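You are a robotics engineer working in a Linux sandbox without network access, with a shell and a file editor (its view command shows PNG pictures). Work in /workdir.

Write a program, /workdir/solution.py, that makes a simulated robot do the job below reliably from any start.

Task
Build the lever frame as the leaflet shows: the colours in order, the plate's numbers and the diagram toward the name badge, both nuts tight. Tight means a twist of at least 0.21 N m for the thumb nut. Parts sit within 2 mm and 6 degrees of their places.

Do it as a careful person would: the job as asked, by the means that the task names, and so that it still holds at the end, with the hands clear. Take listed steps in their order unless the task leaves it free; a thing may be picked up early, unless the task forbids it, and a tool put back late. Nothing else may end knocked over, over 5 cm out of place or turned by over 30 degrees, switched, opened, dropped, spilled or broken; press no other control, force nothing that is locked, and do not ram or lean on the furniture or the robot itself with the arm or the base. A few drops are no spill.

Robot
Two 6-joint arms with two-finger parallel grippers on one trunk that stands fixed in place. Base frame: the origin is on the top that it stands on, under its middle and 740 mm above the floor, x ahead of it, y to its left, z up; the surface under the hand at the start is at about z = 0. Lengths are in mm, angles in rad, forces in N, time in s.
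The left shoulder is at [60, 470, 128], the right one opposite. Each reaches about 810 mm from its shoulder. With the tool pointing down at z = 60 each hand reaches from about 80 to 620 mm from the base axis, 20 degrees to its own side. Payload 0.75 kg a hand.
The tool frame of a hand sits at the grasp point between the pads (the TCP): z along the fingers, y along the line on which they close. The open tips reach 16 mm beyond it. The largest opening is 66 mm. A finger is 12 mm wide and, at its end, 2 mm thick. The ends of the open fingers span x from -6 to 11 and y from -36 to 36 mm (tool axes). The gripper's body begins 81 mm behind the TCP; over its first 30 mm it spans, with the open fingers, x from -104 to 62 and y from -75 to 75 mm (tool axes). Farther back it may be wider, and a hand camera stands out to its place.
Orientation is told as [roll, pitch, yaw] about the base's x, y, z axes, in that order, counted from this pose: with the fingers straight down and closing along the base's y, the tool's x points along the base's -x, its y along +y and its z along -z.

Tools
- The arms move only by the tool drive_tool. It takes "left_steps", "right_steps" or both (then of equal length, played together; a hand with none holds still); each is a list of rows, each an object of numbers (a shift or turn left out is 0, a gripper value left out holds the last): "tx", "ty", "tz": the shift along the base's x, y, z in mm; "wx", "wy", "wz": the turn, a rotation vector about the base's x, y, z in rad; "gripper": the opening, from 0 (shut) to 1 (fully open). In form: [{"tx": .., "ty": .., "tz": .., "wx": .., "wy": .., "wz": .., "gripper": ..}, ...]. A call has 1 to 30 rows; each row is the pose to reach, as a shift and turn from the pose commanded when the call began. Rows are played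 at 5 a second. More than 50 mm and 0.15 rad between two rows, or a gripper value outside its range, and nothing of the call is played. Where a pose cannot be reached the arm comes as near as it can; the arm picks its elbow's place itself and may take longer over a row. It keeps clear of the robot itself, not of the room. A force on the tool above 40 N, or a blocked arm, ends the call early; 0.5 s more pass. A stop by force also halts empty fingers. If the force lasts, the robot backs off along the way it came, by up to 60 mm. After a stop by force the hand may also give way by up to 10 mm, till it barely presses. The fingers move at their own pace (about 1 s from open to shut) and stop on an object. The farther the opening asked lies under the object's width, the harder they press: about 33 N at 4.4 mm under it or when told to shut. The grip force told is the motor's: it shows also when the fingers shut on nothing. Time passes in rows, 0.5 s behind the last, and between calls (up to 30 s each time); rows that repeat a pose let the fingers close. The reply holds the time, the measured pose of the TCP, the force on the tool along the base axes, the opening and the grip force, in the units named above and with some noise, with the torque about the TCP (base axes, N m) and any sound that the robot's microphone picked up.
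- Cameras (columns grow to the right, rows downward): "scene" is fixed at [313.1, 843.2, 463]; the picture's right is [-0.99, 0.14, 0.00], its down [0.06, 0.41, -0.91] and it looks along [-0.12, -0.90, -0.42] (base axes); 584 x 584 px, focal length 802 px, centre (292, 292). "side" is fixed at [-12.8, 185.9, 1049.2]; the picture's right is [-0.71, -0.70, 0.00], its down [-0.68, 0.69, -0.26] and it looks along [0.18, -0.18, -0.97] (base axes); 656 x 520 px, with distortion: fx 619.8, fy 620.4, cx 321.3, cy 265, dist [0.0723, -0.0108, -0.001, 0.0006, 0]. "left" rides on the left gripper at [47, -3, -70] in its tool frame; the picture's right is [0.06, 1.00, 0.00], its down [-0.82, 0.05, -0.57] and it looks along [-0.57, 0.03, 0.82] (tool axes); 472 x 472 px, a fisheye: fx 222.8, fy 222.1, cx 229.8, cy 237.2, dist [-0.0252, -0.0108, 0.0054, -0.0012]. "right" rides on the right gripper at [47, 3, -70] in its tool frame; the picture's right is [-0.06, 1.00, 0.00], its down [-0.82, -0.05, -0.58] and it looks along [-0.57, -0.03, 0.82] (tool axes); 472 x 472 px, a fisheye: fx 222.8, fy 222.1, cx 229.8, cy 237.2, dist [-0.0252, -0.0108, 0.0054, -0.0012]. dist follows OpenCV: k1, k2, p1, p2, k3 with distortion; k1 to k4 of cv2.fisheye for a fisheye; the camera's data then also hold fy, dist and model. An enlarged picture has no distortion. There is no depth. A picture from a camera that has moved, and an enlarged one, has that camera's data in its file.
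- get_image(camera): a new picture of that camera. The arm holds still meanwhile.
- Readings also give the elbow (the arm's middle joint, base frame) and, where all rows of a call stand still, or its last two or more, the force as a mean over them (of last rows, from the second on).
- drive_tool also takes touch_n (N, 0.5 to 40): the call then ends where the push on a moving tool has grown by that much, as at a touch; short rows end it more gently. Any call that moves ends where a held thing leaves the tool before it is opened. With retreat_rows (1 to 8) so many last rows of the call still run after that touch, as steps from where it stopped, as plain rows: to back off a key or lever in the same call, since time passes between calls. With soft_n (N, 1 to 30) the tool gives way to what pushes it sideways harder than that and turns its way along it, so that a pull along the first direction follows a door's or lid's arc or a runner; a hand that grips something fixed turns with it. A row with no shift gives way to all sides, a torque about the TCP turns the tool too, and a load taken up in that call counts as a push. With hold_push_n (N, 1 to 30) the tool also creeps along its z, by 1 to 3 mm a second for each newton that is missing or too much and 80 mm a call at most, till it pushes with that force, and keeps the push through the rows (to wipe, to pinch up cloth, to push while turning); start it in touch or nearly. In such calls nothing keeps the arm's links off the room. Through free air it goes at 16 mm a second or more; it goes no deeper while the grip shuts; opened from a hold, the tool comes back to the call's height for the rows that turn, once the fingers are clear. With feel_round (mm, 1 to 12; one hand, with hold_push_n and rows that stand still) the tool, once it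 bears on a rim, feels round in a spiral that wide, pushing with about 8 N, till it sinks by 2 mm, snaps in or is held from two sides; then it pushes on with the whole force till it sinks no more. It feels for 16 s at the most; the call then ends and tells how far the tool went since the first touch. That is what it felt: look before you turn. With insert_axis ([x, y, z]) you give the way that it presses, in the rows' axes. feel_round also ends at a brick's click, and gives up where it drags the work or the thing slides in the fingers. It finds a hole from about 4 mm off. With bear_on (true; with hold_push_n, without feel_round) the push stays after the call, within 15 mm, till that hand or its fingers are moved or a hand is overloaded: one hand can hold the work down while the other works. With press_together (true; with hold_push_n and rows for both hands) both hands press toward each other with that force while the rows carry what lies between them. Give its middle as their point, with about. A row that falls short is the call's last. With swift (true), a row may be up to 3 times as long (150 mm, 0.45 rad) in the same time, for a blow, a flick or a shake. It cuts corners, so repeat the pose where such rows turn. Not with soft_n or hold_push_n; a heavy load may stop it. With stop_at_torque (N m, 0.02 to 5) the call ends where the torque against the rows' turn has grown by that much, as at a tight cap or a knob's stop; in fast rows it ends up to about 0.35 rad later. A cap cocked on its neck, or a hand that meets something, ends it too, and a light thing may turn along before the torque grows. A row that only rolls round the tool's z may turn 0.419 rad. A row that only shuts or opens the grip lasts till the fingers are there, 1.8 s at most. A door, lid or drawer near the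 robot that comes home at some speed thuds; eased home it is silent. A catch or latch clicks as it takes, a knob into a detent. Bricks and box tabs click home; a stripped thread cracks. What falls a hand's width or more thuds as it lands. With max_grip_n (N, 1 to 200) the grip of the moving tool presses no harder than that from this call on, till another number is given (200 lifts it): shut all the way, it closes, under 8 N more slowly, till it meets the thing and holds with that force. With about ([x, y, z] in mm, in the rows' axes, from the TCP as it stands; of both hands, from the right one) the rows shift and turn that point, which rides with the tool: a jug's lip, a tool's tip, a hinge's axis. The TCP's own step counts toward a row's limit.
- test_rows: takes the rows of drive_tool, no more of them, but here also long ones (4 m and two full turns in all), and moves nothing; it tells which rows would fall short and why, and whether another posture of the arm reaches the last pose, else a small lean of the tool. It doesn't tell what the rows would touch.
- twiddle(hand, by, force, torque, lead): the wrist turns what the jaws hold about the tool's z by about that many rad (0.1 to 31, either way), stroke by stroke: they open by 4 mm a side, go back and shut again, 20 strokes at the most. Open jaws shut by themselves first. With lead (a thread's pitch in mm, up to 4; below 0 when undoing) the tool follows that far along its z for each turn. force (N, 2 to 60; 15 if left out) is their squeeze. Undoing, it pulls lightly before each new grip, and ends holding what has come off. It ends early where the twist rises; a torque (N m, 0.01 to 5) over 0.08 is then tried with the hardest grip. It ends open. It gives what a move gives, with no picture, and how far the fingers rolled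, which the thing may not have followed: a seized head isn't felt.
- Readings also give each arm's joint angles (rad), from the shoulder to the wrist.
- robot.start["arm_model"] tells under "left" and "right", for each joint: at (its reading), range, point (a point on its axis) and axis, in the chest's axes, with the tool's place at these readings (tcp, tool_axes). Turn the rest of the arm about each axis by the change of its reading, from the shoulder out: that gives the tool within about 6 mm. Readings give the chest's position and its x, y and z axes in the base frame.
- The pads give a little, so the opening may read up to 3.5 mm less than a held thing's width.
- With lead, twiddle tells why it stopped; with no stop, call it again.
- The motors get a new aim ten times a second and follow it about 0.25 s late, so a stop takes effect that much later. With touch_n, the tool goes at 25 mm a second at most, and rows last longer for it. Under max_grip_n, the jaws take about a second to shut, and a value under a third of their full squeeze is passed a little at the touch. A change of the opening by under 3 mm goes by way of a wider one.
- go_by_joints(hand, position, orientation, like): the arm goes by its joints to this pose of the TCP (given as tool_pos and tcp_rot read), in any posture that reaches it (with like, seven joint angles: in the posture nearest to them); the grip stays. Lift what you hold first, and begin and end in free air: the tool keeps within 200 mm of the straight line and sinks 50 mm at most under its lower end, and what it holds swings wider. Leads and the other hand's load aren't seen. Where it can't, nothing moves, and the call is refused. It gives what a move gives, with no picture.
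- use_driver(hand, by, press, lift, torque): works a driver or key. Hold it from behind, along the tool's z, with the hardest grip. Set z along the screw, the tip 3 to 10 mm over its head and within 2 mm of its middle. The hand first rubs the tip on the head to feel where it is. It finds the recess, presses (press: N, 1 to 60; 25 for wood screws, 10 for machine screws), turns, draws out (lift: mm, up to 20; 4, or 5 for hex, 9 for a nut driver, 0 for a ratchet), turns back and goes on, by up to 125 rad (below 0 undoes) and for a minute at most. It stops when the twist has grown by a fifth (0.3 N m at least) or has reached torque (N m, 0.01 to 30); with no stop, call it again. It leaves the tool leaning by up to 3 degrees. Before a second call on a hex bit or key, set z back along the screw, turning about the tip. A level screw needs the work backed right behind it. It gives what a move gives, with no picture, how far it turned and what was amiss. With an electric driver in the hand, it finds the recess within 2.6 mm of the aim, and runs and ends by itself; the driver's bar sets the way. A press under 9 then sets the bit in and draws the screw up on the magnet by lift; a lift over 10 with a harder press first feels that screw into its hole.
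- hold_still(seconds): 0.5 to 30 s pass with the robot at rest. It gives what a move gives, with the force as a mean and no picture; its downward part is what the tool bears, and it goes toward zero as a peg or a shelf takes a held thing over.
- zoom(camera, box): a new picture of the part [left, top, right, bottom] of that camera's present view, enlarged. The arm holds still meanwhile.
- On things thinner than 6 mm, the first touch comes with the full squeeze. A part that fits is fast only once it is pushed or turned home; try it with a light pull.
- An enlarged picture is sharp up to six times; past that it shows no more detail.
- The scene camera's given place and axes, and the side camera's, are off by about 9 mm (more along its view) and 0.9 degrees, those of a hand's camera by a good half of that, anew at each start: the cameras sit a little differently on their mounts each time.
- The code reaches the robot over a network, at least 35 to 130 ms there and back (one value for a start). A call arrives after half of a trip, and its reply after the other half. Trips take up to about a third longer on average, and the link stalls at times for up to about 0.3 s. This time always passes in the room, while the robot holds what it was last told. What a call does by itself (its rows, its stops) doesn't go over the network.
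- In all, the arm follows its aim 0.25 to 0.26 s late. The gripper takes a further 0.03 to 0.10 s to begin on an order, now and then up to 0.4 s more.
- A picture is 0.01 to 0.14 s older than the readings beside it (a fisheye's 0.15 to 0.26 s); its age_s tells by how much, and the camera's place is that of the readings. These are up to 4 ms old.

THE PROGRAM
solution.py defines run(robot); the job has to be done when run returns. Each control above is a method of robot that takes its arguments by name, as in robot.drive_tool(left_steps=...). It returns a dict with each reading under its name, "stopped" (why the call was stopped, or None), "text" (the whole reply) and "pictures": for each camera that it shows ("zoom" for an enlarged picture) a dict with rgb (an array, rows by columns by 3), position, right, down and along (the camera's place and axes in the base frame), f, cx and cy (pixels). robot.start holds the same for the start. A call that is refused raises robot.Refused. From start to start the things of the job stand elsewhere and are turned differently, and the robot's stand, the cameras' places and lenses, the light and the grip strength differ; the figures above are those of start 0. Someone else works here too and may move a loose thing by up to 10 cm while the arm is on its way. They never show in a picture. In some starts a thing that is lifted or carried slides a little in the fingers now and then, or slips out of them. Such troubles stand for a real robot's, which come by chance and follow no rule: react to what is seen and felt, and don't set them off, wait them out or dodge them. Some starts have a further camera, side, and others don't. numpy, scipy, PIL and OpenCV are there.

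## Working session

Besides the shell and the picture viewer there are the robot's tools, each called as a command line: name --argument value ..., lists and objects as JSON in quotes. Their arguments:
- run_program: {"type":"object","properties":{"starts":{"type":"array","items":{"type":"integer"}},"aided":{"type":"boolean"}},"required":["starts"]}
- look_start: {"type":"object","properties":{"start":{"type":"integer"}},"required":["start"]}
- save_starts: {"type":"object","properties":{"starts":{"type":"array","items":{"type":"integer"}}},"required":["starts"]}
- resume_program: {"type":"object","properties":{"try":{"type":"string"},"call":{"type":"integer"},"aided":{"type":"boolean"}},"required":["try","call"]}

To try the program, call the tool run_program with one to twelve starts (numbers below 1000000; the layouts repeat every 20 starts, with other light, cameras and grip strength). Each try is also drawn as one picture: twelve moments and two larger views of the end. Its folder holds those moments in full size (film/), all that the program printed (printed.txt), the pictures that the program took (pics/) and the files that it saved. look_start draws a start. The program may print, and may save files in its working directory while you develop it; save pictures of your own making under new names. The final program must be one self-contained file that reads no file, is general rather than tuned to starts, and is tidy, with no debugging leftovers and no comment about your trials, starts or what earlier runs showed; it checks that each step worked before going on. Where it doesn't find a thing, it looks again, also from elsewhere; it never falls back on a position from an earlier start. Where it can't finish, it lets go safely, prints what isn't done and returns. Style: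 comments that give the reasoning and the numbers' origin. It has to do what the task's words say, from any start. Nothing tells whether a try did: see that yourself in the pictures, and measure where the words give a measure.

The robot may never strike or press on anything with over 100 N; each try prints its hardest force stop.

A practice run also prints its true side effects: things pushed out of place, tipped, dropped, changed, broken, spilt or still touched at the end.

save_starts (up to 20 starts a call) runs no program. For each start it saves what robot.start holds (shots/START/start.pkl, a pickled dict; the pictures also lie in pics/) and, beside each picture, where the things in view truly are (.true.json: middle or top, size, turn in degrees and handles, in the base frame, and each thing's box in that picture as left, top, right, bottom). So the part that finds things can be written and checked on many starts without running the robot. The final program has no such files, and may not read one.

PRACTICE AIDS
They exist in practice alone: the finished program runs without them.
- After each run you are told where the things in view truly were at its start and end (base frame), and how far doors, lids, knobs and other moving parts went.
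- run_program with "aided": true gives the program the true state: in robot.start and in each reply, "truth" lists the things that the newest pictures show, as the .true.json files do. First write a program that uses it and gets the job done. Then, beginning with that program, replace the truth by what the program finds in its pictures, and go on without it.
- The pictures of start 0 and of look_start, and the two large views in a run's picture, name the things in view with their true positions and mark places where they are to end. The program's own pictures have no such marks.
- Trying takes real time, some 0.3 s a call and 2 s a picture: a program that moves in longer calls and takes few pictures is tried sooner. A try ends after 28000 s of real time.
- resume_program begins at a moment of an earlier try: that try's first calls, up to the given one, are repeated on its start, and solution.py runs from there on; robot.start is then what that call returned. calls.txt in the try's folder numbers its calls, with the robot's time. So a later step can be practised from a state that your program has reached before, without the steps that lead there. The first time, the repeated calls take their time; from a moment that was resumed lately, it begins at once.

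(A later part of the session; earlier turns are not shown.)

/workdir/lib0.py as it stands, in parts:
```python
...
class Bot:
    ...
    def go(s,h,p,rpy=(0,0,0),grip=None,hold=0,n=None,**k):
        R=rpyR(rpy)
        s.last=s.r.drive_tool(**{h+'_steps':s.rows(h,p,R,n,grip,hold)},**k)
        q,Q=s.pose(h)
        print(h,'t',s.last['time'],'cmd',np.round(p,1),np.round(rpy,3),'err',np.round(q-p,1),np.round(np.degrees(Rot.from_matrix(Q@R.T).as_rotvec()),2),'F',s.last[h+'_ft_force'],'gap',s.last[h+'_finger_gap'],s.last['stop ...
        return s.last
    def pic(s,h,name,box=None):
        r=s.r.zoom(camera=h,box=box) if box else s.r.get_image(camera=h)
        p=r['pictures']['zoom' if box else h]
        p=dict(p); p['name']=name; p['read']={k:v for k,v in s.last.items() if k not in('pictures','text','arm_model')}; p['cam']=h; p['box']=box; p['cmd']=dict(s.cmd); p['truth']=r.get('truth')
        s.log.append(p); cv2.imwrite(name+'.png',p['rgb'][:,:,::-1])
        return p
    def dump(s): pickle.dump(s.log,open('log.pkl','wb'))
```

```bash
cd /workdir; cat > mont.py <<'EOF'
import sys,cv2,numpy as np
def mont(files,out,n=3,scale=1.0,label=True):
    ims=[]
    for f in files:
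        im=cv2.imread(f) if isinstance(f,str) else f.copy()
        if scale!=1: im=cv2.resize(im,None,fx=scale,fy=scale,interpolation=cv2.INTER_AREA if scale<1 else cv2.INTER_CUBIC)
        if label and isinstance(f,str): cv2.putText(im,f.split('/')[-1][:-4],(4,14),0,0.45,(0,255,255),1)
        ims.append(im)
    H=max(i.shape[0] for i in ims); W=max(i.shape[1] for i in ims)
    ims=[cv2.copyMakeBorder(i,0,H-i.shape[0],0,W-i.shape[1],0) for i in ims]
    n=min(n,len(ims))
    while len(ims)%n: ims.append(np.zeros_like(ims[0]))
    cv2.imwrite(out,np.vstack([np.hstack(ims[i:i+n]) for i in range(0,len(ims),n)]))
if __name__=='__main__':
    mont(sys.argv[4:],sys.argv[1],int(sys.argv[2]),float(sys.argv[3]))
EOF
cd runs/003_start13; python3 ../../mont.py ../../v/a.png 4 1 r_fit.png r_fit_z.png r_fit_z2.png l_lev.png l_lev2.png l_base.png l_base_z.png l_base90.png; python3 -c "
import pickle
L=pickle.load(open('log.pkl','rb')); print(L[0]['truth'])"
```

```text
[{'name': 'lever frame base', 'centre': [287.0, 35.0, 36.0], 'size': [290.0, 120.0, 72.0], 'yaw': -91.0, 'tilt': 0, 'foot_top_z': [0.0, 72.0]}, {'name': 'yellow signal lever', 'centre': [313.0, 336.0, 67.0], 'size': [18.0, 44.0, 121.0], 'yaw': -86.0, 'tilt': 0, 'foot_top_z': [6.0, 127.0]}, {'name': 'red signal lever', 'centre': [224.0, 386.0, 67.0], 'size': [18.0, 44.0, 121.0], 'yaw': -86.0, 'tilt': 0, 'foot_top_z': [6.0, 127.0]}, {'name': 'blue signal lever', 'centre': [317.0, 280.0, 67.0], 'size': [18.0, 44.0, 121.0], 'yaw': -86.0, 'tilt': 0, 'foot_top_z': [6.0, 127.0]}, {'name': 'black signal lever', 'centre': [228.0, 330.0, 67.0], 'size': [18.0, 44.0, 121.0], 'yaw': -86.0, 'tilt': 0, 'foot_top_z': [6.0, 127.0]}, {'name': 'brown signal lever', 'centre': [310.0, 392.0, 67.0], 'size': [18.0, 44.0, 121.0], 'yaw': -86.0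, 'tilt': 0, 'foot_top_z': [6.0, 127.0]}, {'name': 'white signal lever', 'centre': [232.0, 275.0, 67.0], 'size': [18.0, 44.0, 121.0], 'yaw': -86.0, 'tilt': 0, 'foot_top_z': [6.0, 127.0]}, {'name': 'slotted plate', 'centre': [283.0, -287.0, 21.0], 'size': [272.0, 50.0, 5.0], 'yaw': -90.0, 'tilt': 0, 'foot_top_z': [18.0, 23.0]}, {'name': 'spacer pillar', 'centre': [204.0, -171.0, 23.0], 'size': [18.0, 18.0, 34.0], 'yaw': -90.0, 'tilt': 0, 'foot_top_z': [6.0, 41.0]}, {'name': 'spacer pillar', 'centre': [203.0, -221.0, 23.0], 'size': [18.0, 18.0, 34.0], 'yaw': -90.0, 'tilt': 0, 'foot_top_z': [6.0, 41.0]}, {'name': 'track diagram', 'centre': [373.0, -287.0, 60.0], 'size': [160.0, 12.0, 108.0], 'yaw': -90.0, 'tilt': 0, 'foot_top_z': [6.0, 114.0]}, {'name': 'thumb nut', 'centre': [205.0, -326.0, 13.0], 'size': [30.0, 30.0, 14.0], 'yaw': 90.0, 'tilt': 0, 'foot_top_z': [6.0, 20.0]}, {'name': 'thumb nut', 'centre': [205.0, -391.0, 13.0], 'size': [30.0, 30.0, 14.0], 'yaw': 90.0, 'tilt': 0, 'foot_top_z': [6.0, 20.0]}, {'name': 'fittings board', 'centre': [287.0, -287.0, 10.0], 'size': [300.0, 230.0, 20.0], 'yaw': -90.0, 'tilt': 0, 'foot_top_z': [0.0, 20.0]}, {'name': 'lever frame leaflet', 'centre': [500.0, 47.0, 133.0], 'size': [420.0, 193.0, 265.0], 'yaw': -90.0, 'tilt': 0, 'foot_top_z': [0.0, 266.0]}, {'name': 'lever board', 'centre': [271.0, 333.0, 7.0], 'size': [180.0, 170.0, 13.0], 'yaw': -86.0, 'tilt': 0, 'foot_top_z': [0.0, 13.0]}]
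```

View /workdir/v/a.png

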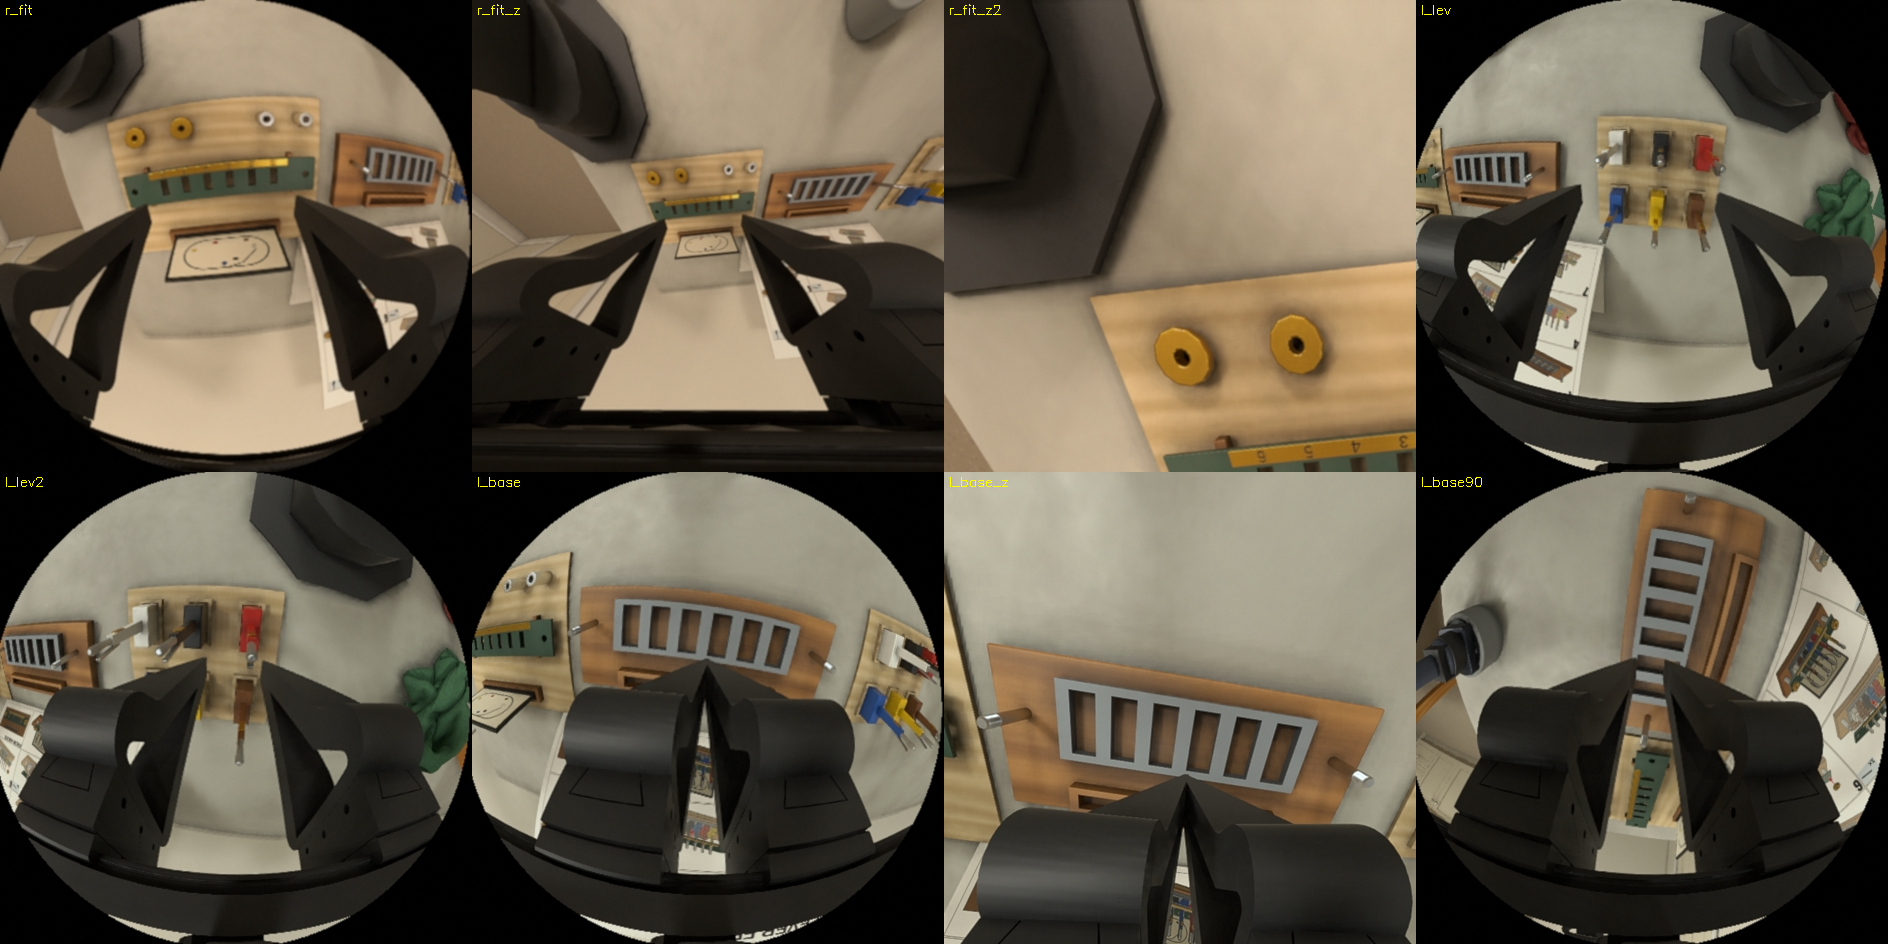

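```bash
cd /workdir; cat >> lib0.py <<'EOF'
def project(c,P):
    P=np.atleast_2d(P).astype(float); X=(P-c['position'])@np.array([c['right'],c['down'],c['along']]).T
    if c.get('model')=='fisheye':
        r=np.hypot(X[:,0],X[:,1]); th=np.arctan2(r,X[:,2]); k=c['dist']
        s=th*(1+k[0]*th**2+k[1]*th**4+k[2]*th**6+k[3]*th**8)/np.maximum(r,1e-9)
        return np.c_[c['f']*X[:,0]*s+c['cx'],c['fy']*X[:,1]*s+c['cy']]
    x=X[:,:2]/X[:,2:]
    if c.get('model')=='radial':
        r2=(x**2).sum(1,keepdims=True); x=x*(1+c['dist'][0]*r2+c['dist'][1]*r2**2)
    return x*c['f']+[c['cx'],c['cy']]
def boxof(c,P,rad):
    P=np.array(P,float); u=project(c,P)[0]; k=c['f']*rad/np.linalg.norm(P-c['position'])
    H,W=c['rgb'].shape[:2]
    return [int(max(0,u[0]-k)),int(max(0,u[1]-k)),int(min(W,u[0]+k)),int(min(H,u[1]+k))]
EOF
cat lib0.py > solution.py; cat >> solution.py <<'EOF'
def run(robot):
    b=Bot(robot)
    T={}
    for t in robot.start['truth']: T.setdefault(t['name'],[]).append(np.array(t['centre']))
    b.go('right',[200,-450,330]); b.go('left',[200,480,330])
    for cam in('scene','side'):
        c=robot.start['pictures'][cam]
        B=T['lever frame base'][0]; P=T['slotted plate'][0]
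        for n,p,rad in [('red',T['red signal lever'][0],75),('brown',T['brown signal lever'][0],75),('nut',T['thumb nut'][1],45),('pil',T['spacer pillar'][1],50),('diag',T['track diagram'][0],100),('studR',B+[-15,-120,0],55),('studL',B+[-15,120,0],55),('plateE',P+[0,-100,0],60),('base',B,160)]:
            try: b.pic(cam,cam+'_'+n,boxof(c,p,rad))
            except Exception as e: print(n,e)
    b.dump()
EOF
```

```text
(no output)
```

run_program --starts '[4,15]' --aided true

```text
start 4: the program ran to its end; ended at 8 s after 20 calls; force stops 0; side effects: none; picture: runs/004_start4/film.png
truly, at the start (base frame, mm): lever frame base middle [271.0, 30.0, 36.0], turned -86.0 degrees; yellow signal lever middle [304.0, 323.0, 67.0], turned -75.0 degrees; red signal lever middle [206.0, 355.0, 67.0], turned -75.0 degrees; blue signal lever middle [318.0, 269.0, 67.0], turned -75.0 degrees; black signal lever middle [221.0, 301.0, 67.0], turned -75.0 degrees; brown signal lever middle [289.0, 377.0, 67.0], turned -75.0 degrees; white signal lever middle [235.0, 247.0, 67.0], turned -75.0 degrees; slotted plate middle [285.0, -285.0, 21.0], turned -90.0 degrees; spacer pillar middle [205.0, -170.0, 23.0], turned -90.0 degrees; spacer pillar middle [205.0, -220.0, 23.0], turned -90.0 degrees; track diagram middle [375.0, -285.0, 60.0], turned -90.0 degrees; thumb nut middle [208.0, -325.0, 13.0], turned 90.0 degrees; thumb nut middle [208.0, -390.0, 13.0], turned 90.0 degrees; lever frame leaflet middle [500.0, 50.0, 133.0], turned -90.0 degrees; fittings board middle [290.0, -285.0, 10.0], turned -90.0 degrees; lever board middle [262.0, 312.0, 7.0], turned -75.0 degrees
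truly, at the end (base frame, mm): lever frame base middle [271.0, 30.0, 36.0], turned -86.0 degrees; yellow signal lever middle [304.0, 323.0, 67.0], turned -75.0 degrees; red signal lever middle [206.0, 355.0, 67.0], turned -75.0 degrees; blue signal lever middle [318.0, 269.0, 67.0], turned -75.0 degrees; black signal lever middle [221.0, 301.0, 67.0], turned -75.0 degrees; brown signal lever middle [289.0, 377.0, 67.0], turned -75.0 degrees; white signal lever middle [235.0, 247.0, 67.0], turned -75.0 degrees; slotted plate middle [285.0, -285.0, 21.0], turned -90.0 degrees; spacer pillar middle [205.0, -170.0, 23.0], turned -90.0 degrees; spacer pillar middle [205.0, -220.0, 23.0], turned -90.0 degrees; track diagram middle [375.0, -285.0, 60.0], turned -90.0 degrees; thumb nut middle [208.0, -325.0, 13.0], turned 90.0 degrees; thumb nut middle [208.0, -390.0, 13.0], turned 90.0 degrees; lever board middle [262.0, 312.0, 7.0], turned -75.0 degrees; green t-shirt middle [265.0, 694.0, 34.0], its own corners (two of the hem, then the upper outer ends) [[243.0, 664.0, 1.0], [253.0, 722.0, 1.0], [233.0, 789.0, 1.0], [309.0, 644.0, 1.0]], the middle of its top edge [270.0, 729.0, 60.0], 18% lying open; fittings board middle [290.0, -285.0, 10.0], turned -90.0 degrees
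right t 2.6 cmd [ 200 -450  330] [0 0 0] err [-0.3  0.4  2.1] [ 0.52  0.69 -0.29] F [-0.4, -1.3, -1.8] gap 66.1 
left t 5.7 cmd [200 480 330] [0 0 0] err [ 0.6 -1.4  2.5] [-0.92  0.52  0.  ] F [0.3, 0.8, -3.0] gap 65.8

start 15: the program ran to its end; ended at 7 s after 20 calls; force stops 0; side effects: none; picture: runs/004_start15/film.png
truly, at the start (base frame, mm): lever frame base middle [261.0, 46.0, 36.0], turned -99.0 degrees; yellow signal lever middle [323.0, 330.0, 67.0], turned -90.0 degrees; red signal lever middle [237.0, 386.0, 67.0], turned -90.0 degrees; blue signal lever middle [323.0, 274.0, 67.0], turned -90.0 degrees; black signal lever middle [237.0, 330.0, 67.0], turned -90.0 degrees; brown signal lever middle [323.0, 386.0, 67.0], turned -90.0 degrees; white signal lever middle [237.0, 274.0, 67.0], turned -90.0 degrees; slotted plate middle [285.0, -285.0, 21.0], turned -90.0 degrees; spacer pillar middle [205.0, -170.0, 23.0], turned -90.0 degrees; spacer pillar middle [205.0, -220.0, 23.0], turned -90.0 degrees; track diagram middle [375.0, -285.0, 60.0], turned -90.0 degrees; thumb nut middle [208.0, -325.0, 13.0], turned 90.0 degrees; thumb nut middle [208.0, -390.0, 13.0], turned 90.0 degrees; lever frame leaflet middle [500.0, 51.0, 133.0], turned -90.0 degrees; fittings board middle [290.0, -285.0, 10.0], turned -90.0 degrees; lever board middle [280.0, 330.0, 7.0], turned -90.0 degrees
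truly, at the end (base frame, mm): lever frame base middle [261.0, 46.0, 36.0], turned -99.0 degrees; yellow signal lever middle [323.0, 330.0, 67.0], turned -90.0 degrees; red signal lever middle [237.0, 386.0, 67.0], turned -90.0 degrees; blue signal lever middle [323.0, 274.0, 67.0], turned -90.0 degrees; black signal lever middle [237.0, 330.0, 67.0], turned -90.0 degrees; brown signal lever middle [323.0, 386.0, 67.0], turned -90.0 degrees; white signal lever middle [237.0, 274.0, 67.0], turned -90.0 degrees; slotted plate middle [285.0, -285.0, 21.0], turned -90.0 degrees; spacer pillar middle [205.0, -170.0, 23.0], turned -90.0 degrees; spacer pillar middle [205.0, -220.0, 23.0], turned -90.0 degrees; track diagram middle [375.0, -285.0, 60.0], turned -90.0 degrees; thumb nut middle [208.0, -325.0, 13.0], turned 90.0 degrees; thumb nut middle [208.0, -390.0, 13.0], turned 90.0 degrees; lever board middle [280.0, 330.0, 7.0], turned -90.0 degrees; green t-shirt middle [265.0, 694.0, 34.0], its own corners (two of the hem, then the upper outer ends) [[243.0, 664.0, 1.0], [253.0, 722.0, 1.0], [233.0, 789.0, 1.0], [308.0, 644.0, 1.0]], the middle of its top edge [269.0, 729.0, 60.0], 18% lying open; fittings board middle [290.0, -285.0, 10.0], turned -90.0 degrees
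right t 2.8 cmd [ 200 -450  330] [0 0 0] err [5.  1.8 3.5] [ 0.69  0.29 -0.  ] F [-0.1, 0.6, -1.5] gap 66.2 
left t 5.8 cmd [200 480 330] [0 0 0] err [-0.5 -0.4  1.9] [-0.92  0.23  0.12] F [0.4, 0.0, -2.6] gap 66.0
```

```bash
cd /workdir; A=runs/004_start4; B=runs/004_start15; python3 mont.py v/a.png 3 1 $A/scene_nut.png $A/scene_pil.png $A/scene_plateE.png $B/scene_red.png $B/side_red.png $B/side_studR.png
```

```text
(no output)
```

View /workdir/v/a.png

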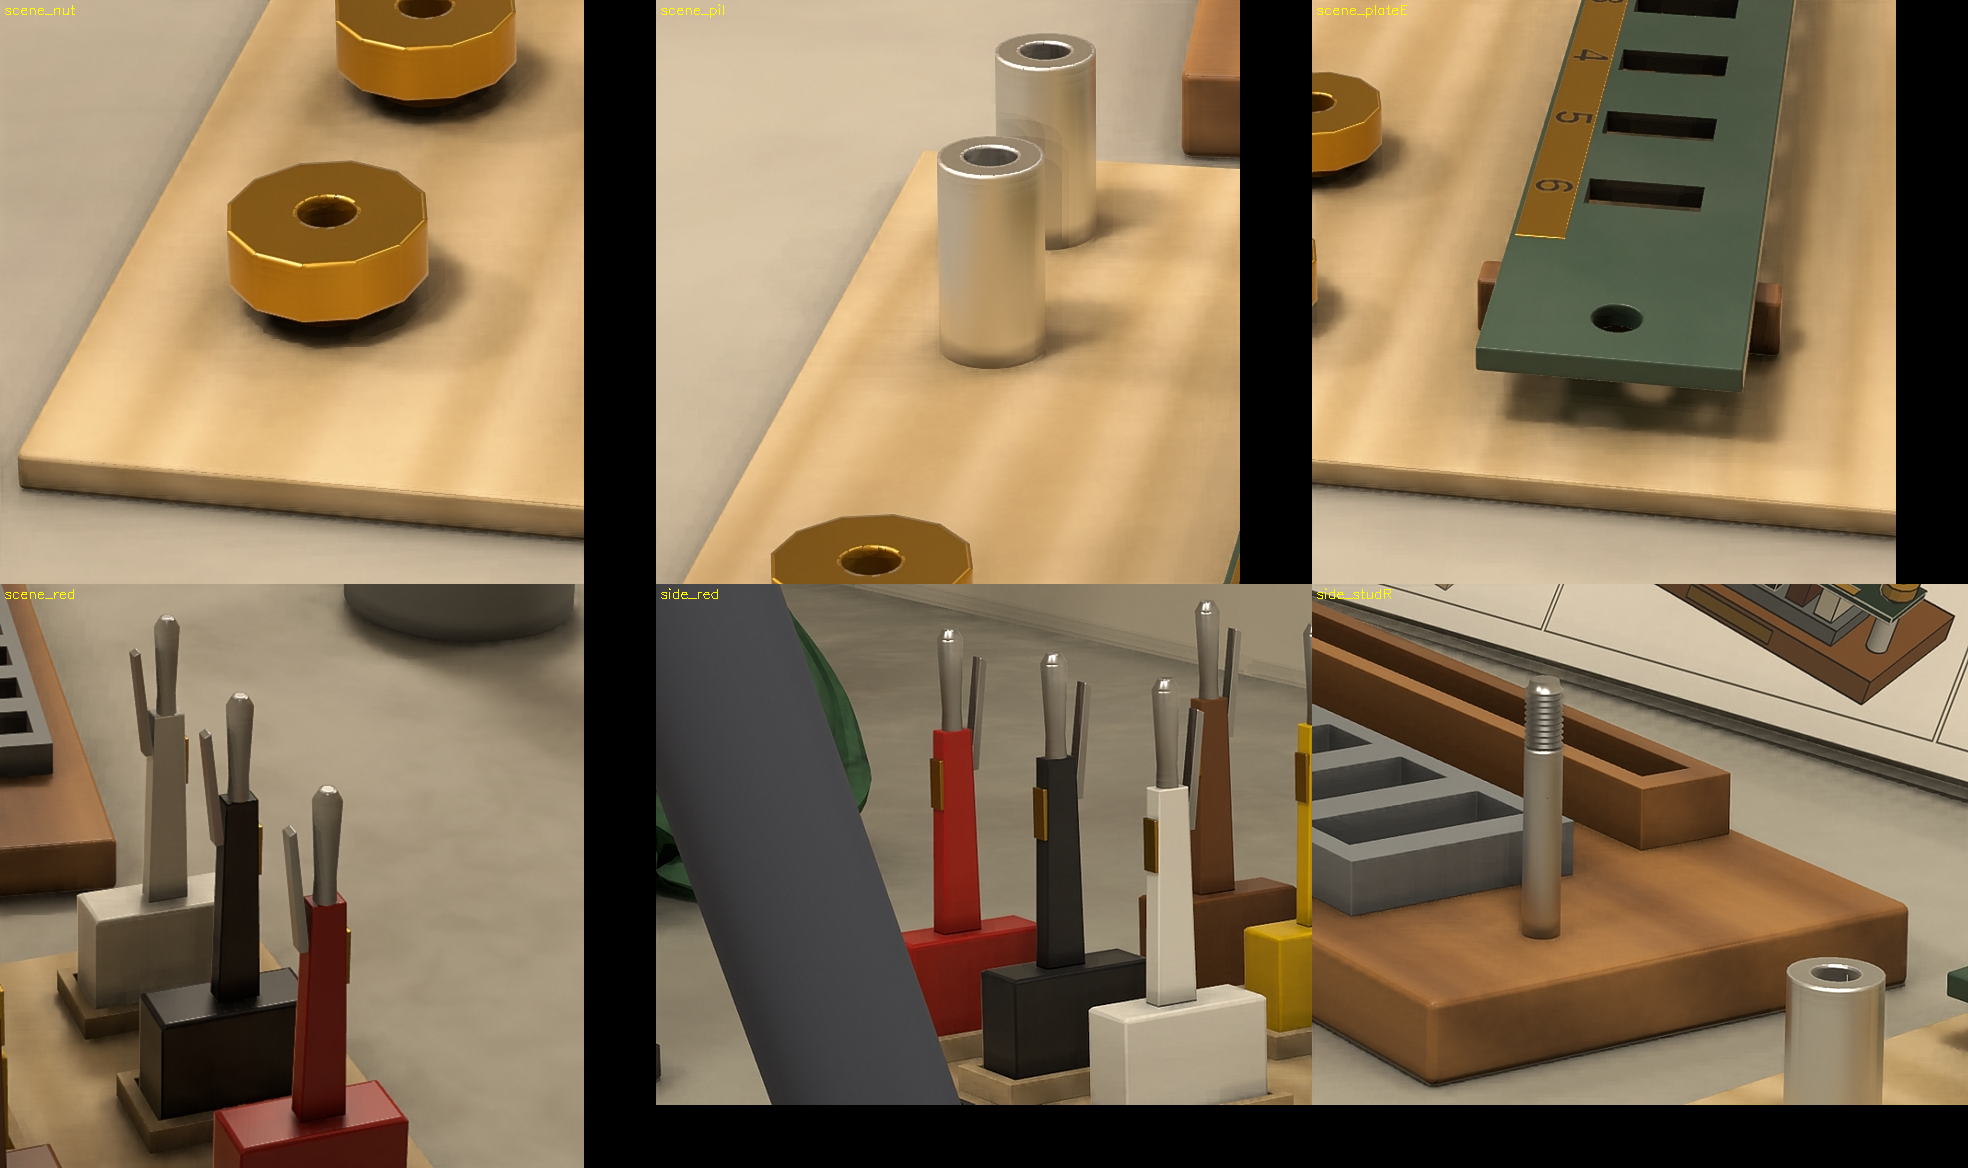

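```bash
cd /workdir; cat > vis0.py <<'EOF'
"""dev tool: parametric edge models fitted in several pictures"""
import numpy as np, cv2, pickle, json
from scipy.spatial.transform import Rotation as Rot
from scipy.optimize import least_squares
def T(R=None,p=(0,0,0)):
    M=np.eye(4); M[:3,3]=p
    if R is not None: M[:3,:3]=R
    return M
def Rz(a): return Rot.from_euler('z',a).as_matrix()
def camT(c):
    R=np.array([c['right'],c['down'],c['along']],float).T
    U,_,V=np.linalg.svd(R); return T(U@V,c['position'])
def ap(M,P): return np.asarray(P,float)@M[:3,:3].T+M[:3,3]
def inv(M): return np.linalg.inv(M)
def dT(x): return T(Rot.from_rotvec(x[3:]).as_matrix(),x[:3])
def proj(c,X):
    if c.get('model')=='fisheye':
        r=np.hypot(X[:,0],X[:,1]); th=np.arctan2(r,X[:,2]); k=c['dist']
        s=th*(1+k[0]*th**2+k[1]*th**4+k[2]*th**6+k[3]*th**8)/np.maximum(r,1e-9)
        return np.c_[c['f']*X[:,0]*s+c['cx'],c['fy']*X[:,1]*s+c['cy']]
    x=X[:,:2]/np.maximum(X[:,2:],1e-3)
    if c.get('model')=='radial':
        r2=(x**2).sum(1,keepdims=True); x=x*(1+c['dist'][0]*r2+c['dist'][1]*r2**2)
    return x*c['f']+[c['cx'],c['cy']]
def ray(c,u):
    u=np.atleast_2d(u).astype(float)
    if c.get('model')=='fisheye':
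        x=(u-[c['cx'],c['cy']])/[c['f'],c['fy']]; d=np.linalg.norm(x,axis=1); th=d.copy(); k=c['dist']
        for _ in range(8): th=d/(1+k[0]*th**2+k[1]*th**4+k[2]*th**6+k[3]*th**8)
        return np.c_[x*(np.sin(th)/np.maximum(d,1e-9))[:,None],np.cos(th)]
    x=np.c_[(u-[c['cx'],c['cy']])/c['f'],np.ones(len(u))]
    return x/np.linalg.norm(x,axis=1,keepdims=True)
class M:
    """edges are sampled with fixed counts so that samples correspond between parameter values"""
    def __init__(s): s.e=[]; s.solids=[]; s.cyl=[]; s.tag=''
    def seg(s,a,b,n=8):
        a=np.array(a,float); b=np.array(b,float); t=(0.08+0.84*(np.arange(n)+.5)/n)[:,None]
        s.e.append((a+(b-a)*t,np.tile((b-a)/np.linalg.norm(b-a),(n,1)),s.tag))
    def rect(s,x0,x1,y0,y1,z,nx=8,ny=8):
        s.seg((x0,y0,z),(x1,y0,z),nx); s.seg((x0,y1,z),(x1,y1,z),nx); s.seg((x0,y0,z),(x0,y1,z),ny); s.seg((x1,y0,z),(x1,y1,z),ny)
    def posts(s,x0,x1,y0,y1,z0,z1,n=4):
        for x in(x0,x1):
            for y in(y0,y1): s.seg((x,y,z0),(x,y,z1),n)
    def solid(s,x0,x1,y0,y1,z0,z1): s.solids.append((np.array([x0,y0,z0]),np.array([x1,y1,z1])))
    def box(s,x0,x1,y0,y1,z0,z1,nx=8,ny=8,nz=4,bottom=True):
        s.rect(x0,x1,y0,y1,z1,nx,ny); s.posts(x0,x1,y0,y1,z0,z1,nz); s.solid(x0,x1,y0,y1,z0,z1)
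        if bottom: s.rect(x0,x1,y0,y1,z0,nx,ny)
    def ring(s,x,y,z,r,n=24):
        a=np.arange(n)*2*np.pi/n; s.e.append((np.c_[x+r*np.cos(a),y+r*np.sin(a),np.full(n,z)],np.c_[-np.sin(a),np.cos(a),np.zeros(n)],s.tag))
    def tube(s,x,y,z0,z1,r0,r1=None,n=10,solid=True):
        r1=r0 if r1 is None else r1; s.cyl.append((x,y,z0,z1,r0,r1,n,s.tag))
        if solid: r=min(r0,r1)*0.68; s.solid(x-r,x+r,y-r,y+r,z0,z1)
    def samples(s,C):
        E=list(s.e)
        for x,y,z0,z1,r0,r1,n,tag in s.cyl:
            d=C[:2]-[x,y]; D=np.linalg.norm(d); a=np.arctan2(d[1],d[0]); t=(np.arange(n)+.5)/n
            k=(r1-r0)/(z1-z0); b=np.arccos(np.clip((r0+k*(C[2]-z0))/D,-1,1))
            for sg in(-1,1):
                u=np.array([np.cos(a+sg*b),np.sin(a+sg*b)]); r=r0+(r1-r0)*t
                dv=np.r_[u*(r1-r0),z1-z0]
                E.append((np.c_[x+r*u[0],y+r*u[1],z0+(z1-z0)*t],np.tile(dv/np.linalg.norm(dv),(n,1)),tag))
        return np.vstack([e[0] for e in E]),np.vstack([e[1] for e in E]),np.concatenate([[e[2]]*len(e[0]) for e in E])
    def hidden(s,C,P,eps=0.12):
        h=np.zeros(len(P),bool); d=P-C; d=np.where(abs(d)<1e-9,1e-9,d)
        for lo,hi in s.solids:
            a=(lo+eps-C)/d; b=(hi-eps-C)/d
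            t0=np.minimum(a,b).max(1); t1=np.maximum(a,b).min(1)
            h|=(t0<t1)&(t0<1)&(t1>0)
        return h
def edges(img,u,nrm,rng,thr=4.0):
    s=np.arange(-rng-1,rng+1.01,0.5); tg=np.c_[-nrm[:,1],nrm[:,0]]; pr=0
    for k in(-1.5,0,1.5):
        q=(u+k*tg)[:,None,:]+s[None,:,None]*nrm[:,None,:]
        pr=pr+cv2.remap(img,q[...,0].astype(np.float32),q[...,1].astype(np.float32),cv2.INTER_CUBIC,borderMode=cv2.BORDER_REPLICATE)/3
    g=np.linalg.norm(pr[:,2:]-pr[:,:-2],axis=2); s=s[1:-1]
    pk=(g[:,1:-1]>=g[:,:-2])&(g[:,1:-1]>g[:,2:])&(g[:,1:-1]>thr)
    sc=np.where(pk,np.sqrt(g[:,1:-1])*np.exp(-0.5*(s[1:-1]/(0.7*rng))**2),0); i=sc.argmax(1)+1; r=np.arange(len(u))
    a,b,c=g[r,i-1],g[r,i],g[r,i+1]
    return s[i]+0.25*(a-c)/np.minimum(a-2*b+c,-1e-6), sc.max(1)>0, b
def prep(c):
    if 'img' not in c: c['img']=cv2.GaussianBlur(c['rgb'].astype(np.float32),(0,0),0.7)
    return c['img']
OFF=0.0
def measure(c,m,Tco,rng):
    C=inv(Tco)[:3,3]; P,D,tag=m.samples(C); X=ap(Tco,P); u=proj(c,X); t=proj(c,ap(Tco,P+0.2*D))-u
    L=np.linalg.norm(t,axis=1); t/=np.maximum(L,1e-9)[:,None]; n=np.c_[t[:,1],-t[:,0]]; H,W=c['rgb'].shape[:2]
    ok=~m.hidden(C,P)&(X[:,2]>5)&(u[:,0]>4)&(u[:,0]<W-4)&(u[:,1]>4)&(u[:,1]<H-4)&(L>0.25*0.2*c['f']/np.linalg.norm(X,axis=1))
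    if 'mask' in c:
        ui=np.clip(u.astype(int),0,[W-1,H-1]); ok&=~c['mask'][ui[:,1],ui[:,0]]
    vis=ok.copy(); d=np.zeros(len(P))
    if ok.any():
        dd,f,g=edges(prep(c),u[ok]+OFF,n[ok],rng); d[ok]=dd; ok[ok]=f
    return dict(ok=ok,vis=vis,n=n,q=u+d[:,None]*n,u=u,d=d,tag=tag)
def draw(c,m,Tco,scale=2,rng=3):
    z=measure(c,m,Tco,rng); im=cv2.resize(c['rgb'][:,:,::-1],None,fx=scale,fy=scale,interpolation=cv2.INTER_CUBIC)
    for u,n,v,o,d in zip(z['u'],z['n'],z['vis'],z['ok'],z['d']):
        if v:
            p=(u+0.5+OFF)*scale-0.5; t=np.array([-n[1],n[0]])*2.5
            cv2.line(im,tuple(np.round((p-t)*16).astype(int)),tuple(np.round((p+t)*16).astype(int)),(0,255,0) if o and abs(d)<0.7 else (0,0,255),1,cv2.LINE_AA,4)
    return im
def bundle(build,par,free,views,poses,rngs=(8,5,3,2,2),verbose=True):
    """views: list of (picture, pose key); poses: key -> T_cam_obj"""
    keys=list(poses)
    for rng in rngs:
        m=build(par); Z=[measure(c,m,poses[k],rng) for c,k in views]
        def unpack(x):
            p=dict(par); p.update({n:par[n]+x[i] for i,n in enumerate(free)})
            return p,{k:poses[k]@dT(x[len(free)+6*i:len(free)+6*i+6]*[1,1,1,.01,.01,.01]) for i,k in enumerate(keys)}
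        def res(x):
            p,Q=unpack(x); m=build(p); out=[x*0.02]
            for (c,k),z in zip(views,Z):
                P=m.samples(inv(Q[k])[:3,3])[0][z['ok']]
                out.append(((proj(c,ap(Q[k],P))-z['q'][z['ok']])*z['n'][z['ok']]).sum(1))
            return np.concatenate(out)
        r=least_squares(res,np.zeros(len(free)+6*len(keys)),loss='cauchy',f_scale=max(0.4,rng/5),max_nfev=8)
        par,poses=unpack(r.x)
    if verbose: print('n',len(r.fun),'med',np.median(abs(r.fun)).round(3),{n:round(float(par[n]),2) for n in free})
    return par,poses
def load(run): return {p['name']:p for p in pickle.load(open(f'/workdir/runs/{run}/log.pkl','rb'))}
def loadpic(path):
    c=json.load(open(path+'.json')); c['rgb']=cv2.imread(path+'.png')[:,:,::-1].copy(); return c
def pnp(c,P,u,T0):
    P=np.array(P,float); u=np.array(u,float)
    r=least_squares(lambda x:np.r_[(proj(c,ap(T0@dT(x),P))-u).ravel(),x[:3]*0.05,x[3:]*30],np.zeros(6)); return T0@dT(r.x)
def backp(c,Tco,u,z,ax=2):
    I=inv(Tco); d=ray(c,u)@I[:3,:3].T; C=I[:3,3]; return C+d*((z-C[ax])/d[:,ax])[:,None]
EOF
python3 -c "
from vis0 import *
np.set_printoptions(precision=1,suppress=True)
c=loadpic('runs/002_start13/pics/007_zoom'); T0=inv(camT(c))@T(Rz(np.radians(-91)),(287,35,0))
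Tc=pnp(c,[(-145,60,16),(145,60,16),(-145,-60,16),(145,-60,16)],[(54,130),(615,160),(27,346),(610,377)],T0)
print(backp(c,Tc,[(140,213),(513,234),(130,316),(510,339),(157,225),(195,227),(149,306),(188,308),(455,241),(494,243),(452,324),(491,326)],28))
print(backp(c,Tc,[(159,129),(505,147),(156,174),(503,192),(174,140),(491,156),(172,163),(490,179)],30))
print(backp(c,Tc,[(68,228),(575,254)],72),backp(c,Tc,[(80,269),(567,296)],16))
c=loadpic('runs/002_start13/pics/009_zoom'); T0=inv(camT(c))@T(Rz(np.radians(-90)),(283,-287,0))
Tc=pnp(c,[(-136,25,22),(136,25,22),(-136,-25,22),(136,-25,22)],[(62,222),(586,243),(62,310),(594,331)],T0)
print(backp(c,Tc,[(170,248),(190,249),(171,291),(191,292),(461,260),(481,261),(463,303),(483,304),(90,267),(564,285),(143,294),(515,326)],22))
"

```

```text
[[-94.3  10.2  28. ]
 [ 93.7   9.5  28. ]
 [-93.7 -45.9  28. ]
 [ 94.2 -47.2  28. ]
 [-85.1   4.1  28. ]
 [-65.9   4.1  28. ]
 [-84.9 -40.   28. ]
 [-65.5 -40.   28. ]
 [ 64.8   4.   28. ]
 [ 84.4   4.   28. ]
 [ 65.4 -40.9  28. ]
 [ 84.6 -40.9  28. ]]
[[-88.9  56.8  30. ]
 [ 87.8  56.9  30. ]
 [-88.   31.4  30. ]
 [ 87.7  31.5  30. ]
 [-80.7  51.   30. ]
 [ 80.9  51.4  30. ]
 [-80.5  38.   30. ]
 [ 80.9  38.4  30. ]]
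[[-121.5  -19.8   72. ]
 [ 121.9  -19.2   72. ]] [[-123.2  -17.1   16. ]
 [ 122.5  -17.6   16. ]]
[[ -79.8   12.5   22. ]
 [ -69.4   12.3   22. ]
 [ -79.7  -11.9   22. ]
 [ -69.4  -12.    22. ]
 [  70.8   12.2   22. ]
 [  81.1   12.1   22. ]
 [  70.2  -12.    22. ]
 [  80.4  -12.1   22. ]
 [-121.5   -0.2   22. ]
 [ 122.8    0.3   22. ]
 [ -94.2  -14.2   22. ]
 [  95.9  -23.7   22. ]]
```

```bash
cd /workdir; cat lib0.py > solution.py; cat >> solution.py <<'EOF'
def run(robot):
    b=Bot(robot)
    b.go('right',[230,-300,260])
    Z=[110,60,350,260]
    k=0
    for p,rpy in [([270,35,160],(0,0,0)),([270,100,120],(0,0,0)),([270,-40,120],(0,0,0)),([230,35,120],(0,-0.4,0)),([200,35,90],(0,-0.7,0)),([270,35,130],(0,0,-0.8)),([270,60,130],(0,0,-1.5)),([270,0,130],(0,0,1.5)),([300,35,130],(0,0.3,0)),([270,35,130],(0.3,0,0)),([270,35,130],(-0.3,0,0))]:
        if rpy[2]>1: b.go('left',[270,35,160],(0,0,0))
        b.go('left',p,rpy,hold=3); b.pic('left',f'v{k}',Z); k+=1
    p=np.array([270,35,120.])
    b.go('left',p,hold=3); b.pic('left','s0',Z); k=1
    for ax in range(3):
        for d in [1,1,1,1,2,2,-1,-1,-1,-1,-2,-2,-2]:
            p[ax]+=d; b.go('left',p,hold=1); b.pic('left',f's{k}',Z); k+=1
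    b.go('left',[180,200,200],hold=2)
    b.go('right',[180,-200,200],hold=2)
    for h in('left','right'):
      for g in(1,0.75,0.5,0.25,0):
        b.go(h,b.cmd[h][0],grip=g,hold=2); b.pic(h,f'f{h}{g}'); b.pic(h,f'fz{h}{g}',[130,130,330,330])
    c=robot.start['pictures']['scene']
    b.go('left',[200,380,330]);b.go('right',[300,-300,230],(0,0,1.57),grip=0.2,hold=2)
    b.pic('scene','g1',boxof(c,b.cmd['right'][0]+[0,0,50],100))
    b.go('right',[300,-300,230],(0,0,0),grip=0.2,hold=2)
    b.pic('scene','g2',boxof(c,b.cmd['right'][0]+[0,0,50],120))
    b.dump()
EOF
```

```text
(no output)
```

run_program --starts '[13]'

```text
start 13: the program ran to its end; ended at 111 s after 141 calls; force stops 0; side effects: none; picture: runs/005_start13/film.png
truly, at the start (base frame, mm): lever frame base middle [287.0, 35.0, 36.0], turned -91.0 degrees; yellow signal lever middle [313.0, 336.0, 67.0], turned -86.0 degrees; red signal lever middle [224.0, 386.0, 67.0], turned -86.0 degrees; blue signal lever middle [317.0, 280.0, 67.0], turned -86.0 degrees; black signal lever middle [228.0, 330.0, 67.0], turned -86.0 degrees; brown signal lever middle [310.0, 392.0, 67.0], turned -86.0 degrees; white signal lever middle [232.0, 275.0, 67.0], turned -86.0 degrees; slotted plate middle [283.0, -287.0, 21.0], turned -90.0 degrees; spacer pillar middle [204.0, -171.0, 23.0], turned -90.0 degrees; spacer pillar middle [203.0, -221.0, 23.0], turned -90.0 degrees; track diagram middle [373.0, -287.0, 60.0], turned -90.0 degrees; thumb nut middle [205.0, -326.0, 13.0], turned 90.0 degrees; thumb nut middle [205.0, -391.0, 13.0], turned 90.0 degrees; fittings board middle [287.0, -287.0, 10.0], turned -90.0 degrees; lever frame leaflet middle [500.0, 47.0, 133.0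], turned -90.0 degrees; lever board middle [271.0, 333.0, 7.0], turned -86.0 degrees
truly, at the end (base frame, mm): lever frame base middle [287.0, 35.0, 36.0], turned -91.0 degrees; yellow signal lever middle [313.0, 336.0, 67.0], turned -86.0 degrees; red signal lever middle [224.0, 386.0, 67.0], turned -86.0 degrees; blue signal lever middle [317.0, 280.0, 67.0], turned -86.0 degrees; black signal lever middle [228.0, 330.0, 67.0], turned -86.0 degrees; brown signal lever middle [310.0, 392.0, 67.0], turned -86.0 degrees; white signal lever middle [232.0, 275.0, 67.0], turned -86.0 degrees; slotted plate middle [283.0, -287.0, 21.0], turned -90.0 degrees; spacer pillar middle [204.0, -171.0, 23.0], turned -90.0 degrees; spacer pillar middle [203.0, -221.0, 23.0], turned -90.0 degrees; track diagram middle [373.0, -287.0, 60.0], turned -90.0 degrees; thumb nut middle [205.0, -326.0, 13.0], turned 90.0 degrees; thumb nut middle [205.0, -391.0, 13.0], turned 90.0 degrees; fittings board middle [287.0, -287.0, 10.0], turned -90.0 degrees; lever board middle [271.0, 333.0, 7.0], turned -86.0 degrees; lever frame leaflet middle [500.0, 47.0, 133.0], turned -90.0 degrees
 0.   0.17] F [-1.9, 3.0, -1.8] gap 65.9 
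left t 73.8 cmd [268.  33. 127.] [0 0 0] err [-1.   3.2 -2.1] [ 0.   -0.11  0.17] F [-1.7, 3.9, -1.5] gap 65.9 
left t 75.1 cmd [268.  33. 126.] [0 0 0] err [-0.9  3.1 -0.9] [ 0.   -0.11  0.17] F [-1.0, 3.6, -0.7] gap 65.9 
left t 76.2 cmd [268.  33. 125.] [0 0 0] err [-0.7  2.5  0.1] [-0.11 -0.23  0.17] F [1.4, -1.6, 1.8] gap 65.9 
left t 77.3 cmd [268.  33. 124.] [0 0 0] err [-0.7  2.5  1. ] [-0.11 -0.23  0.17] F [0.3, -0.7, 0.7] gap 65.9 
left t 78.5 cmd [268.  33. 122.] [0 0 0] err [-0.3  1.9  2.4] [-0.4  -0.29  0.17] F [1.0, -1.4, 2.3] gap 65.9 
left t 79.7 cmd [268.  33. 120.] [0 0 0] err [-0.5  2.1  2.5] [-0.29 -0.29  0.17] F [0.7, -2.1, 1.9] gap 65.9 
left t 80.8 cmd [268.  33. 118.] [0 0 0] err [-0.8  2.7  2.5] [-0.23 -0.29  0.11] F [0.5, -1.0, 1.4] gap 65.9 
left t 83.2 cmd [180 200 200] [0 0 0] err [-2.8 -2.4  2.2] [-0.23 -0.17  0.17] F [1.2, -3.6, 1.3] gap 65.9 
right t 85.0 cmd [ 180 -200  200] [0 0 0] err [1.7 0.2 7. ] [ 0.29 -0.52  0.  ] F [-0.3, 0.2, 0.4] gap 66.3 
left t 86.2 cmd [180. 200. 200.] [0 0 0] err [-3.2 -1.8  2.4] [-0.23 -0.17  0.11] F [1.5, -3.4, 0.6] gap 65.9 
left t 87.9 cmd [180. 200. 200.] [0 0 0] err [-3.7 -1.7  2.3] [-0.11 -0.4   0.11] F [0.6, -3.1, 0.2] gap 50.0 
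left t 89.6 cmd [180. 200. 200.] [0 0 0] err [-3.7 -1.5  2.3] [-0.11 -0.29  0.06] F [1.2, -2.7, 0.4] gap 33.1 
left t 91.3 cmd [180. 200. 200.] [0 0 0] err [-3.3 -0.9  2.4] [ 0.   -0.4   0.11] F [1.6, -2.3, -0.1] gap 16.1 
left t 92.9 cmd [180. 200. 200.] [0 0 0] err [-3.6 -0.8  2.4] [-0.11 -0.4   0.11] F [-0.4, -1.1, -0.5] gap 0.0 
right t 94.4 cmd [ 180. -200.  200.] [0 0 0] err [1.7 0.4 6. ] [ 0.17 -0.52  0.  ] F [-1.3, 0.2, -0.4] gap 66.3 
right t 96.1 cmd [ 180. -200.  200.] [0 0 0] err [1.8 0.4 5.9] [ 0.17 -0.52  0.  ] F [-1.0, -0.3, 0.0] gap 50.1 
right t 97.8 cmd [ 180. -200.  200.] [0 0 0] err [1.9 0.5 5.8] [ 0.17 -0.52  0.  ] F [-0.2, -0.9, 0.4] gap 32.8 
right t 99.4 cmd [ 180. -200.  200.] [0 0 0] err [2.1 0.5 5.8] [ 0.11 -0.57  0.  ] F [-0.3, -1.0, 0.1] gap 16.9 
right t 101.1 cmd [ 180. -200.  200.] [0 0 0] err [2.2 0.5 5.7] [ 0.11 -0.57  0.  ] F [0.1, -0.8, 0.6] gap 0.0 
left t 103.4 cmd [200 380 330] [0 0 0] err [ 0.7 -2.4  3.1] [-0.23  0.29  0.17] F [0.1, 0.3, -2.0] gap 0.0 
right t 107.2 cmd [ 300 -300  230] [0.   0.   1.57] err [-3.1 -0.8  2.3] [ 0.18  1.6  -0.17] F [-1.9, -0.8, -0.9] gap 12.8 
right t 111.2 cmd [ 300 -300  230] [0 0 0] err [0.6 0.6 2.5] [ 0.23  0.23 -0.12] F [1.6, 0.9, 0.5] gap 12.8
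```

```bash
cd /workdir; cat > fitbase.py <<'EOF'
from vis0 import *
from mont import mont
np.set_printoptions(precision=2,suppress=True,linewidth=160)
par=dict(L=145,W=60,H=16,gx=94,gy=28.5,gc=-18,gz=28,sx=9.5,sy=22.5,pitch=30,rx=88,ry=12.5,rc=44.5,rz=30,ix=80.7,iy=6.5,stx=122,sty=-18,sr=4,stz=58,top=72,topr=2.8,W2=60)
def base(p):
    globals().update({'_'+k:v for k,v in p.items()}); m=M()
    m.tag='slab'; m.rect(-_L,_L,-_W,_W,_H,16,8); m.solid(-_L,_L,-_W,_W,0,_H); m.posts(-_L,_L,-_W,_W,0,_H); m.rect(-_L,_L,-_W,_W,0,16,8)
    m.tag='grid'; m.rect(-_gx,_gx,_gc-_gy,_gc+_gy,_gz,24,8); m.posts(-_gx,_gx,_gc-_gy,_gc+_gy,_H,_gz); m.rect(-_gx,_gx,_gc-_gy,_gc+_gy,_H,24,8)
    m.solid(-_gx,_gx,_gc-_gy,_gc-_sy,_H-1,_gz); m.solid(-_gx,_gx,_gc+_sy,_gc+_gy,_H-1,_gz)
    xs=[-_gx]
    for i in range(6):
        x=(i-2.5)*_pitch; m.tag='sock'; m.rect(x-_sx,x+_sx,_gc-_sy,_gc+_sy,_gz,4,8); m.tag='floor'; m.rect(x-_sx,x+_sx,_gc-_sy,_gc+_sy,_H,3,4); xs+=[x-_sx,x+_sx]
    xs+=[_gx]
    for a,b in zip(xs[::2],xs[1::2]): m.solid(a,b,_gc-_gy,_gc+_gy,_H-1,_gz)
    m.tag='rail'; m.rect(-_rx,_rx,_rc-_ry,_rc+_ry,_rz,20,5); m.rect(-_ix,_ix,_rc-_iy,_rc+_iy,_rz,20,3); m.posts(-_rx,_rx,_rc-_ry,_rc+_ry,_H,_rz); m.rect(-_rx,_rx,_rc-_ry,_rc+_ry,_H,10,4)
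    m.solid(-_rx,_rx,_rc-_ry,_rc-_iy,_H-1,_rz); m.solid(-_rx,_rx,_rc+_iy,_rc+_ry,_H-1,_rz); m.solid(-_rx,-_ix,_rc-_ry,_rc+_ry,_H-1,_rz); m.solid(_ix,_rx,_rc-_ry,_rc+_ry,_H-1,_rz)
    m.tag='stud'
    for s in(-1,1): m.tube(s*_stx,_sty,_H+2,_stz,_sr,n=14)
    return m
def darkmask(c):
    g=cv2.GaussianBlur(c['rgb'].astype(np.float32),(0,0),1); d=((g.max(2)<95)&(g.max(2)-g.min(2)<14)).astype(np.uint8)
    d=cv2.morphologyEx(d,cv2.MORPH_OPEN,np.ones((3,3),np.uint8))
    n,l,st,_=cv2.connectedComponentsWithStats(d); big=np.isin(l,[i for i in range(1,n) if st[i,4]>2500])
    return cv2.dilate(big.astype(np.uint8),np.ones((9,9),np.uint8))>0
def coarse(c,Tco):
    # pick the camera turn that best lines the grid edges up with gradients
    m=base(par); P,D,tag=m.samples(inv(Tco)[:3,3]); P=P[(tag=='sock')|(tag=='grid')&(P[:,2]>27)]
    g=c['rgb'].astype(np.float32); grey=((g[...,2]>0.92*g[...,0])&(g.max(2)>70)).astype(np.float32)
    xs=np.arange(-100,100,2.); ys=np.arange(-56,20,2.); G=np.array([(x,y,28) for x in xs for y in ys])
    w=(abs(G[:,0])<94)&(abs(G[:,1]+18)<28.5)&~((abs((G[:,0]+90)%30-15)<9.5)&(abs(G[:,1]+18)<22.5)&(abs(G[:,0])<90)); w=w-w.mean()
    best=(-1e9,None)
    for a in np.radians(np.arange(-6,6.1,1.5)):
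        for dx in np.arange(-26,26.1,2):
            for dy in np.arange(-26,26.1,2):
                Q=Tco@T(Rz(a),(dx,dy,0)); u=proj(c,ap(Q,G)).round().astype(int).clip(0,471); s=grey[u[:,1],u[:,0]]@w
                if s>best[0]: best=(s,Q)
    return best[1]
if __name__=='__main__':
    L=load('005_start13'); TB=T(Rz(np.radians(-91)),(287,35,0)); views=[]; poses={}
    for k in range(11):
        c=L[f'v{k}']; c['mask']=darkmask(c); Q=coarse(c,inv(camT(c))@TB)
        _,p=bundle(base,par,[],[(c,k)],{k:Q},(12,8,5,3),False); poses[k]=p[k]; views.append((c,k))
    mont([draw(c,base(par),poses[k],1) for c,k in views],'v/a.png',4)
    pickle.dump(poses,open('poses_v.pkl','wb'))
EOF
time python3 fitbase.py
```

```text
real	0m25.228s
user	0m24.784s
sys	0m0.326s
```

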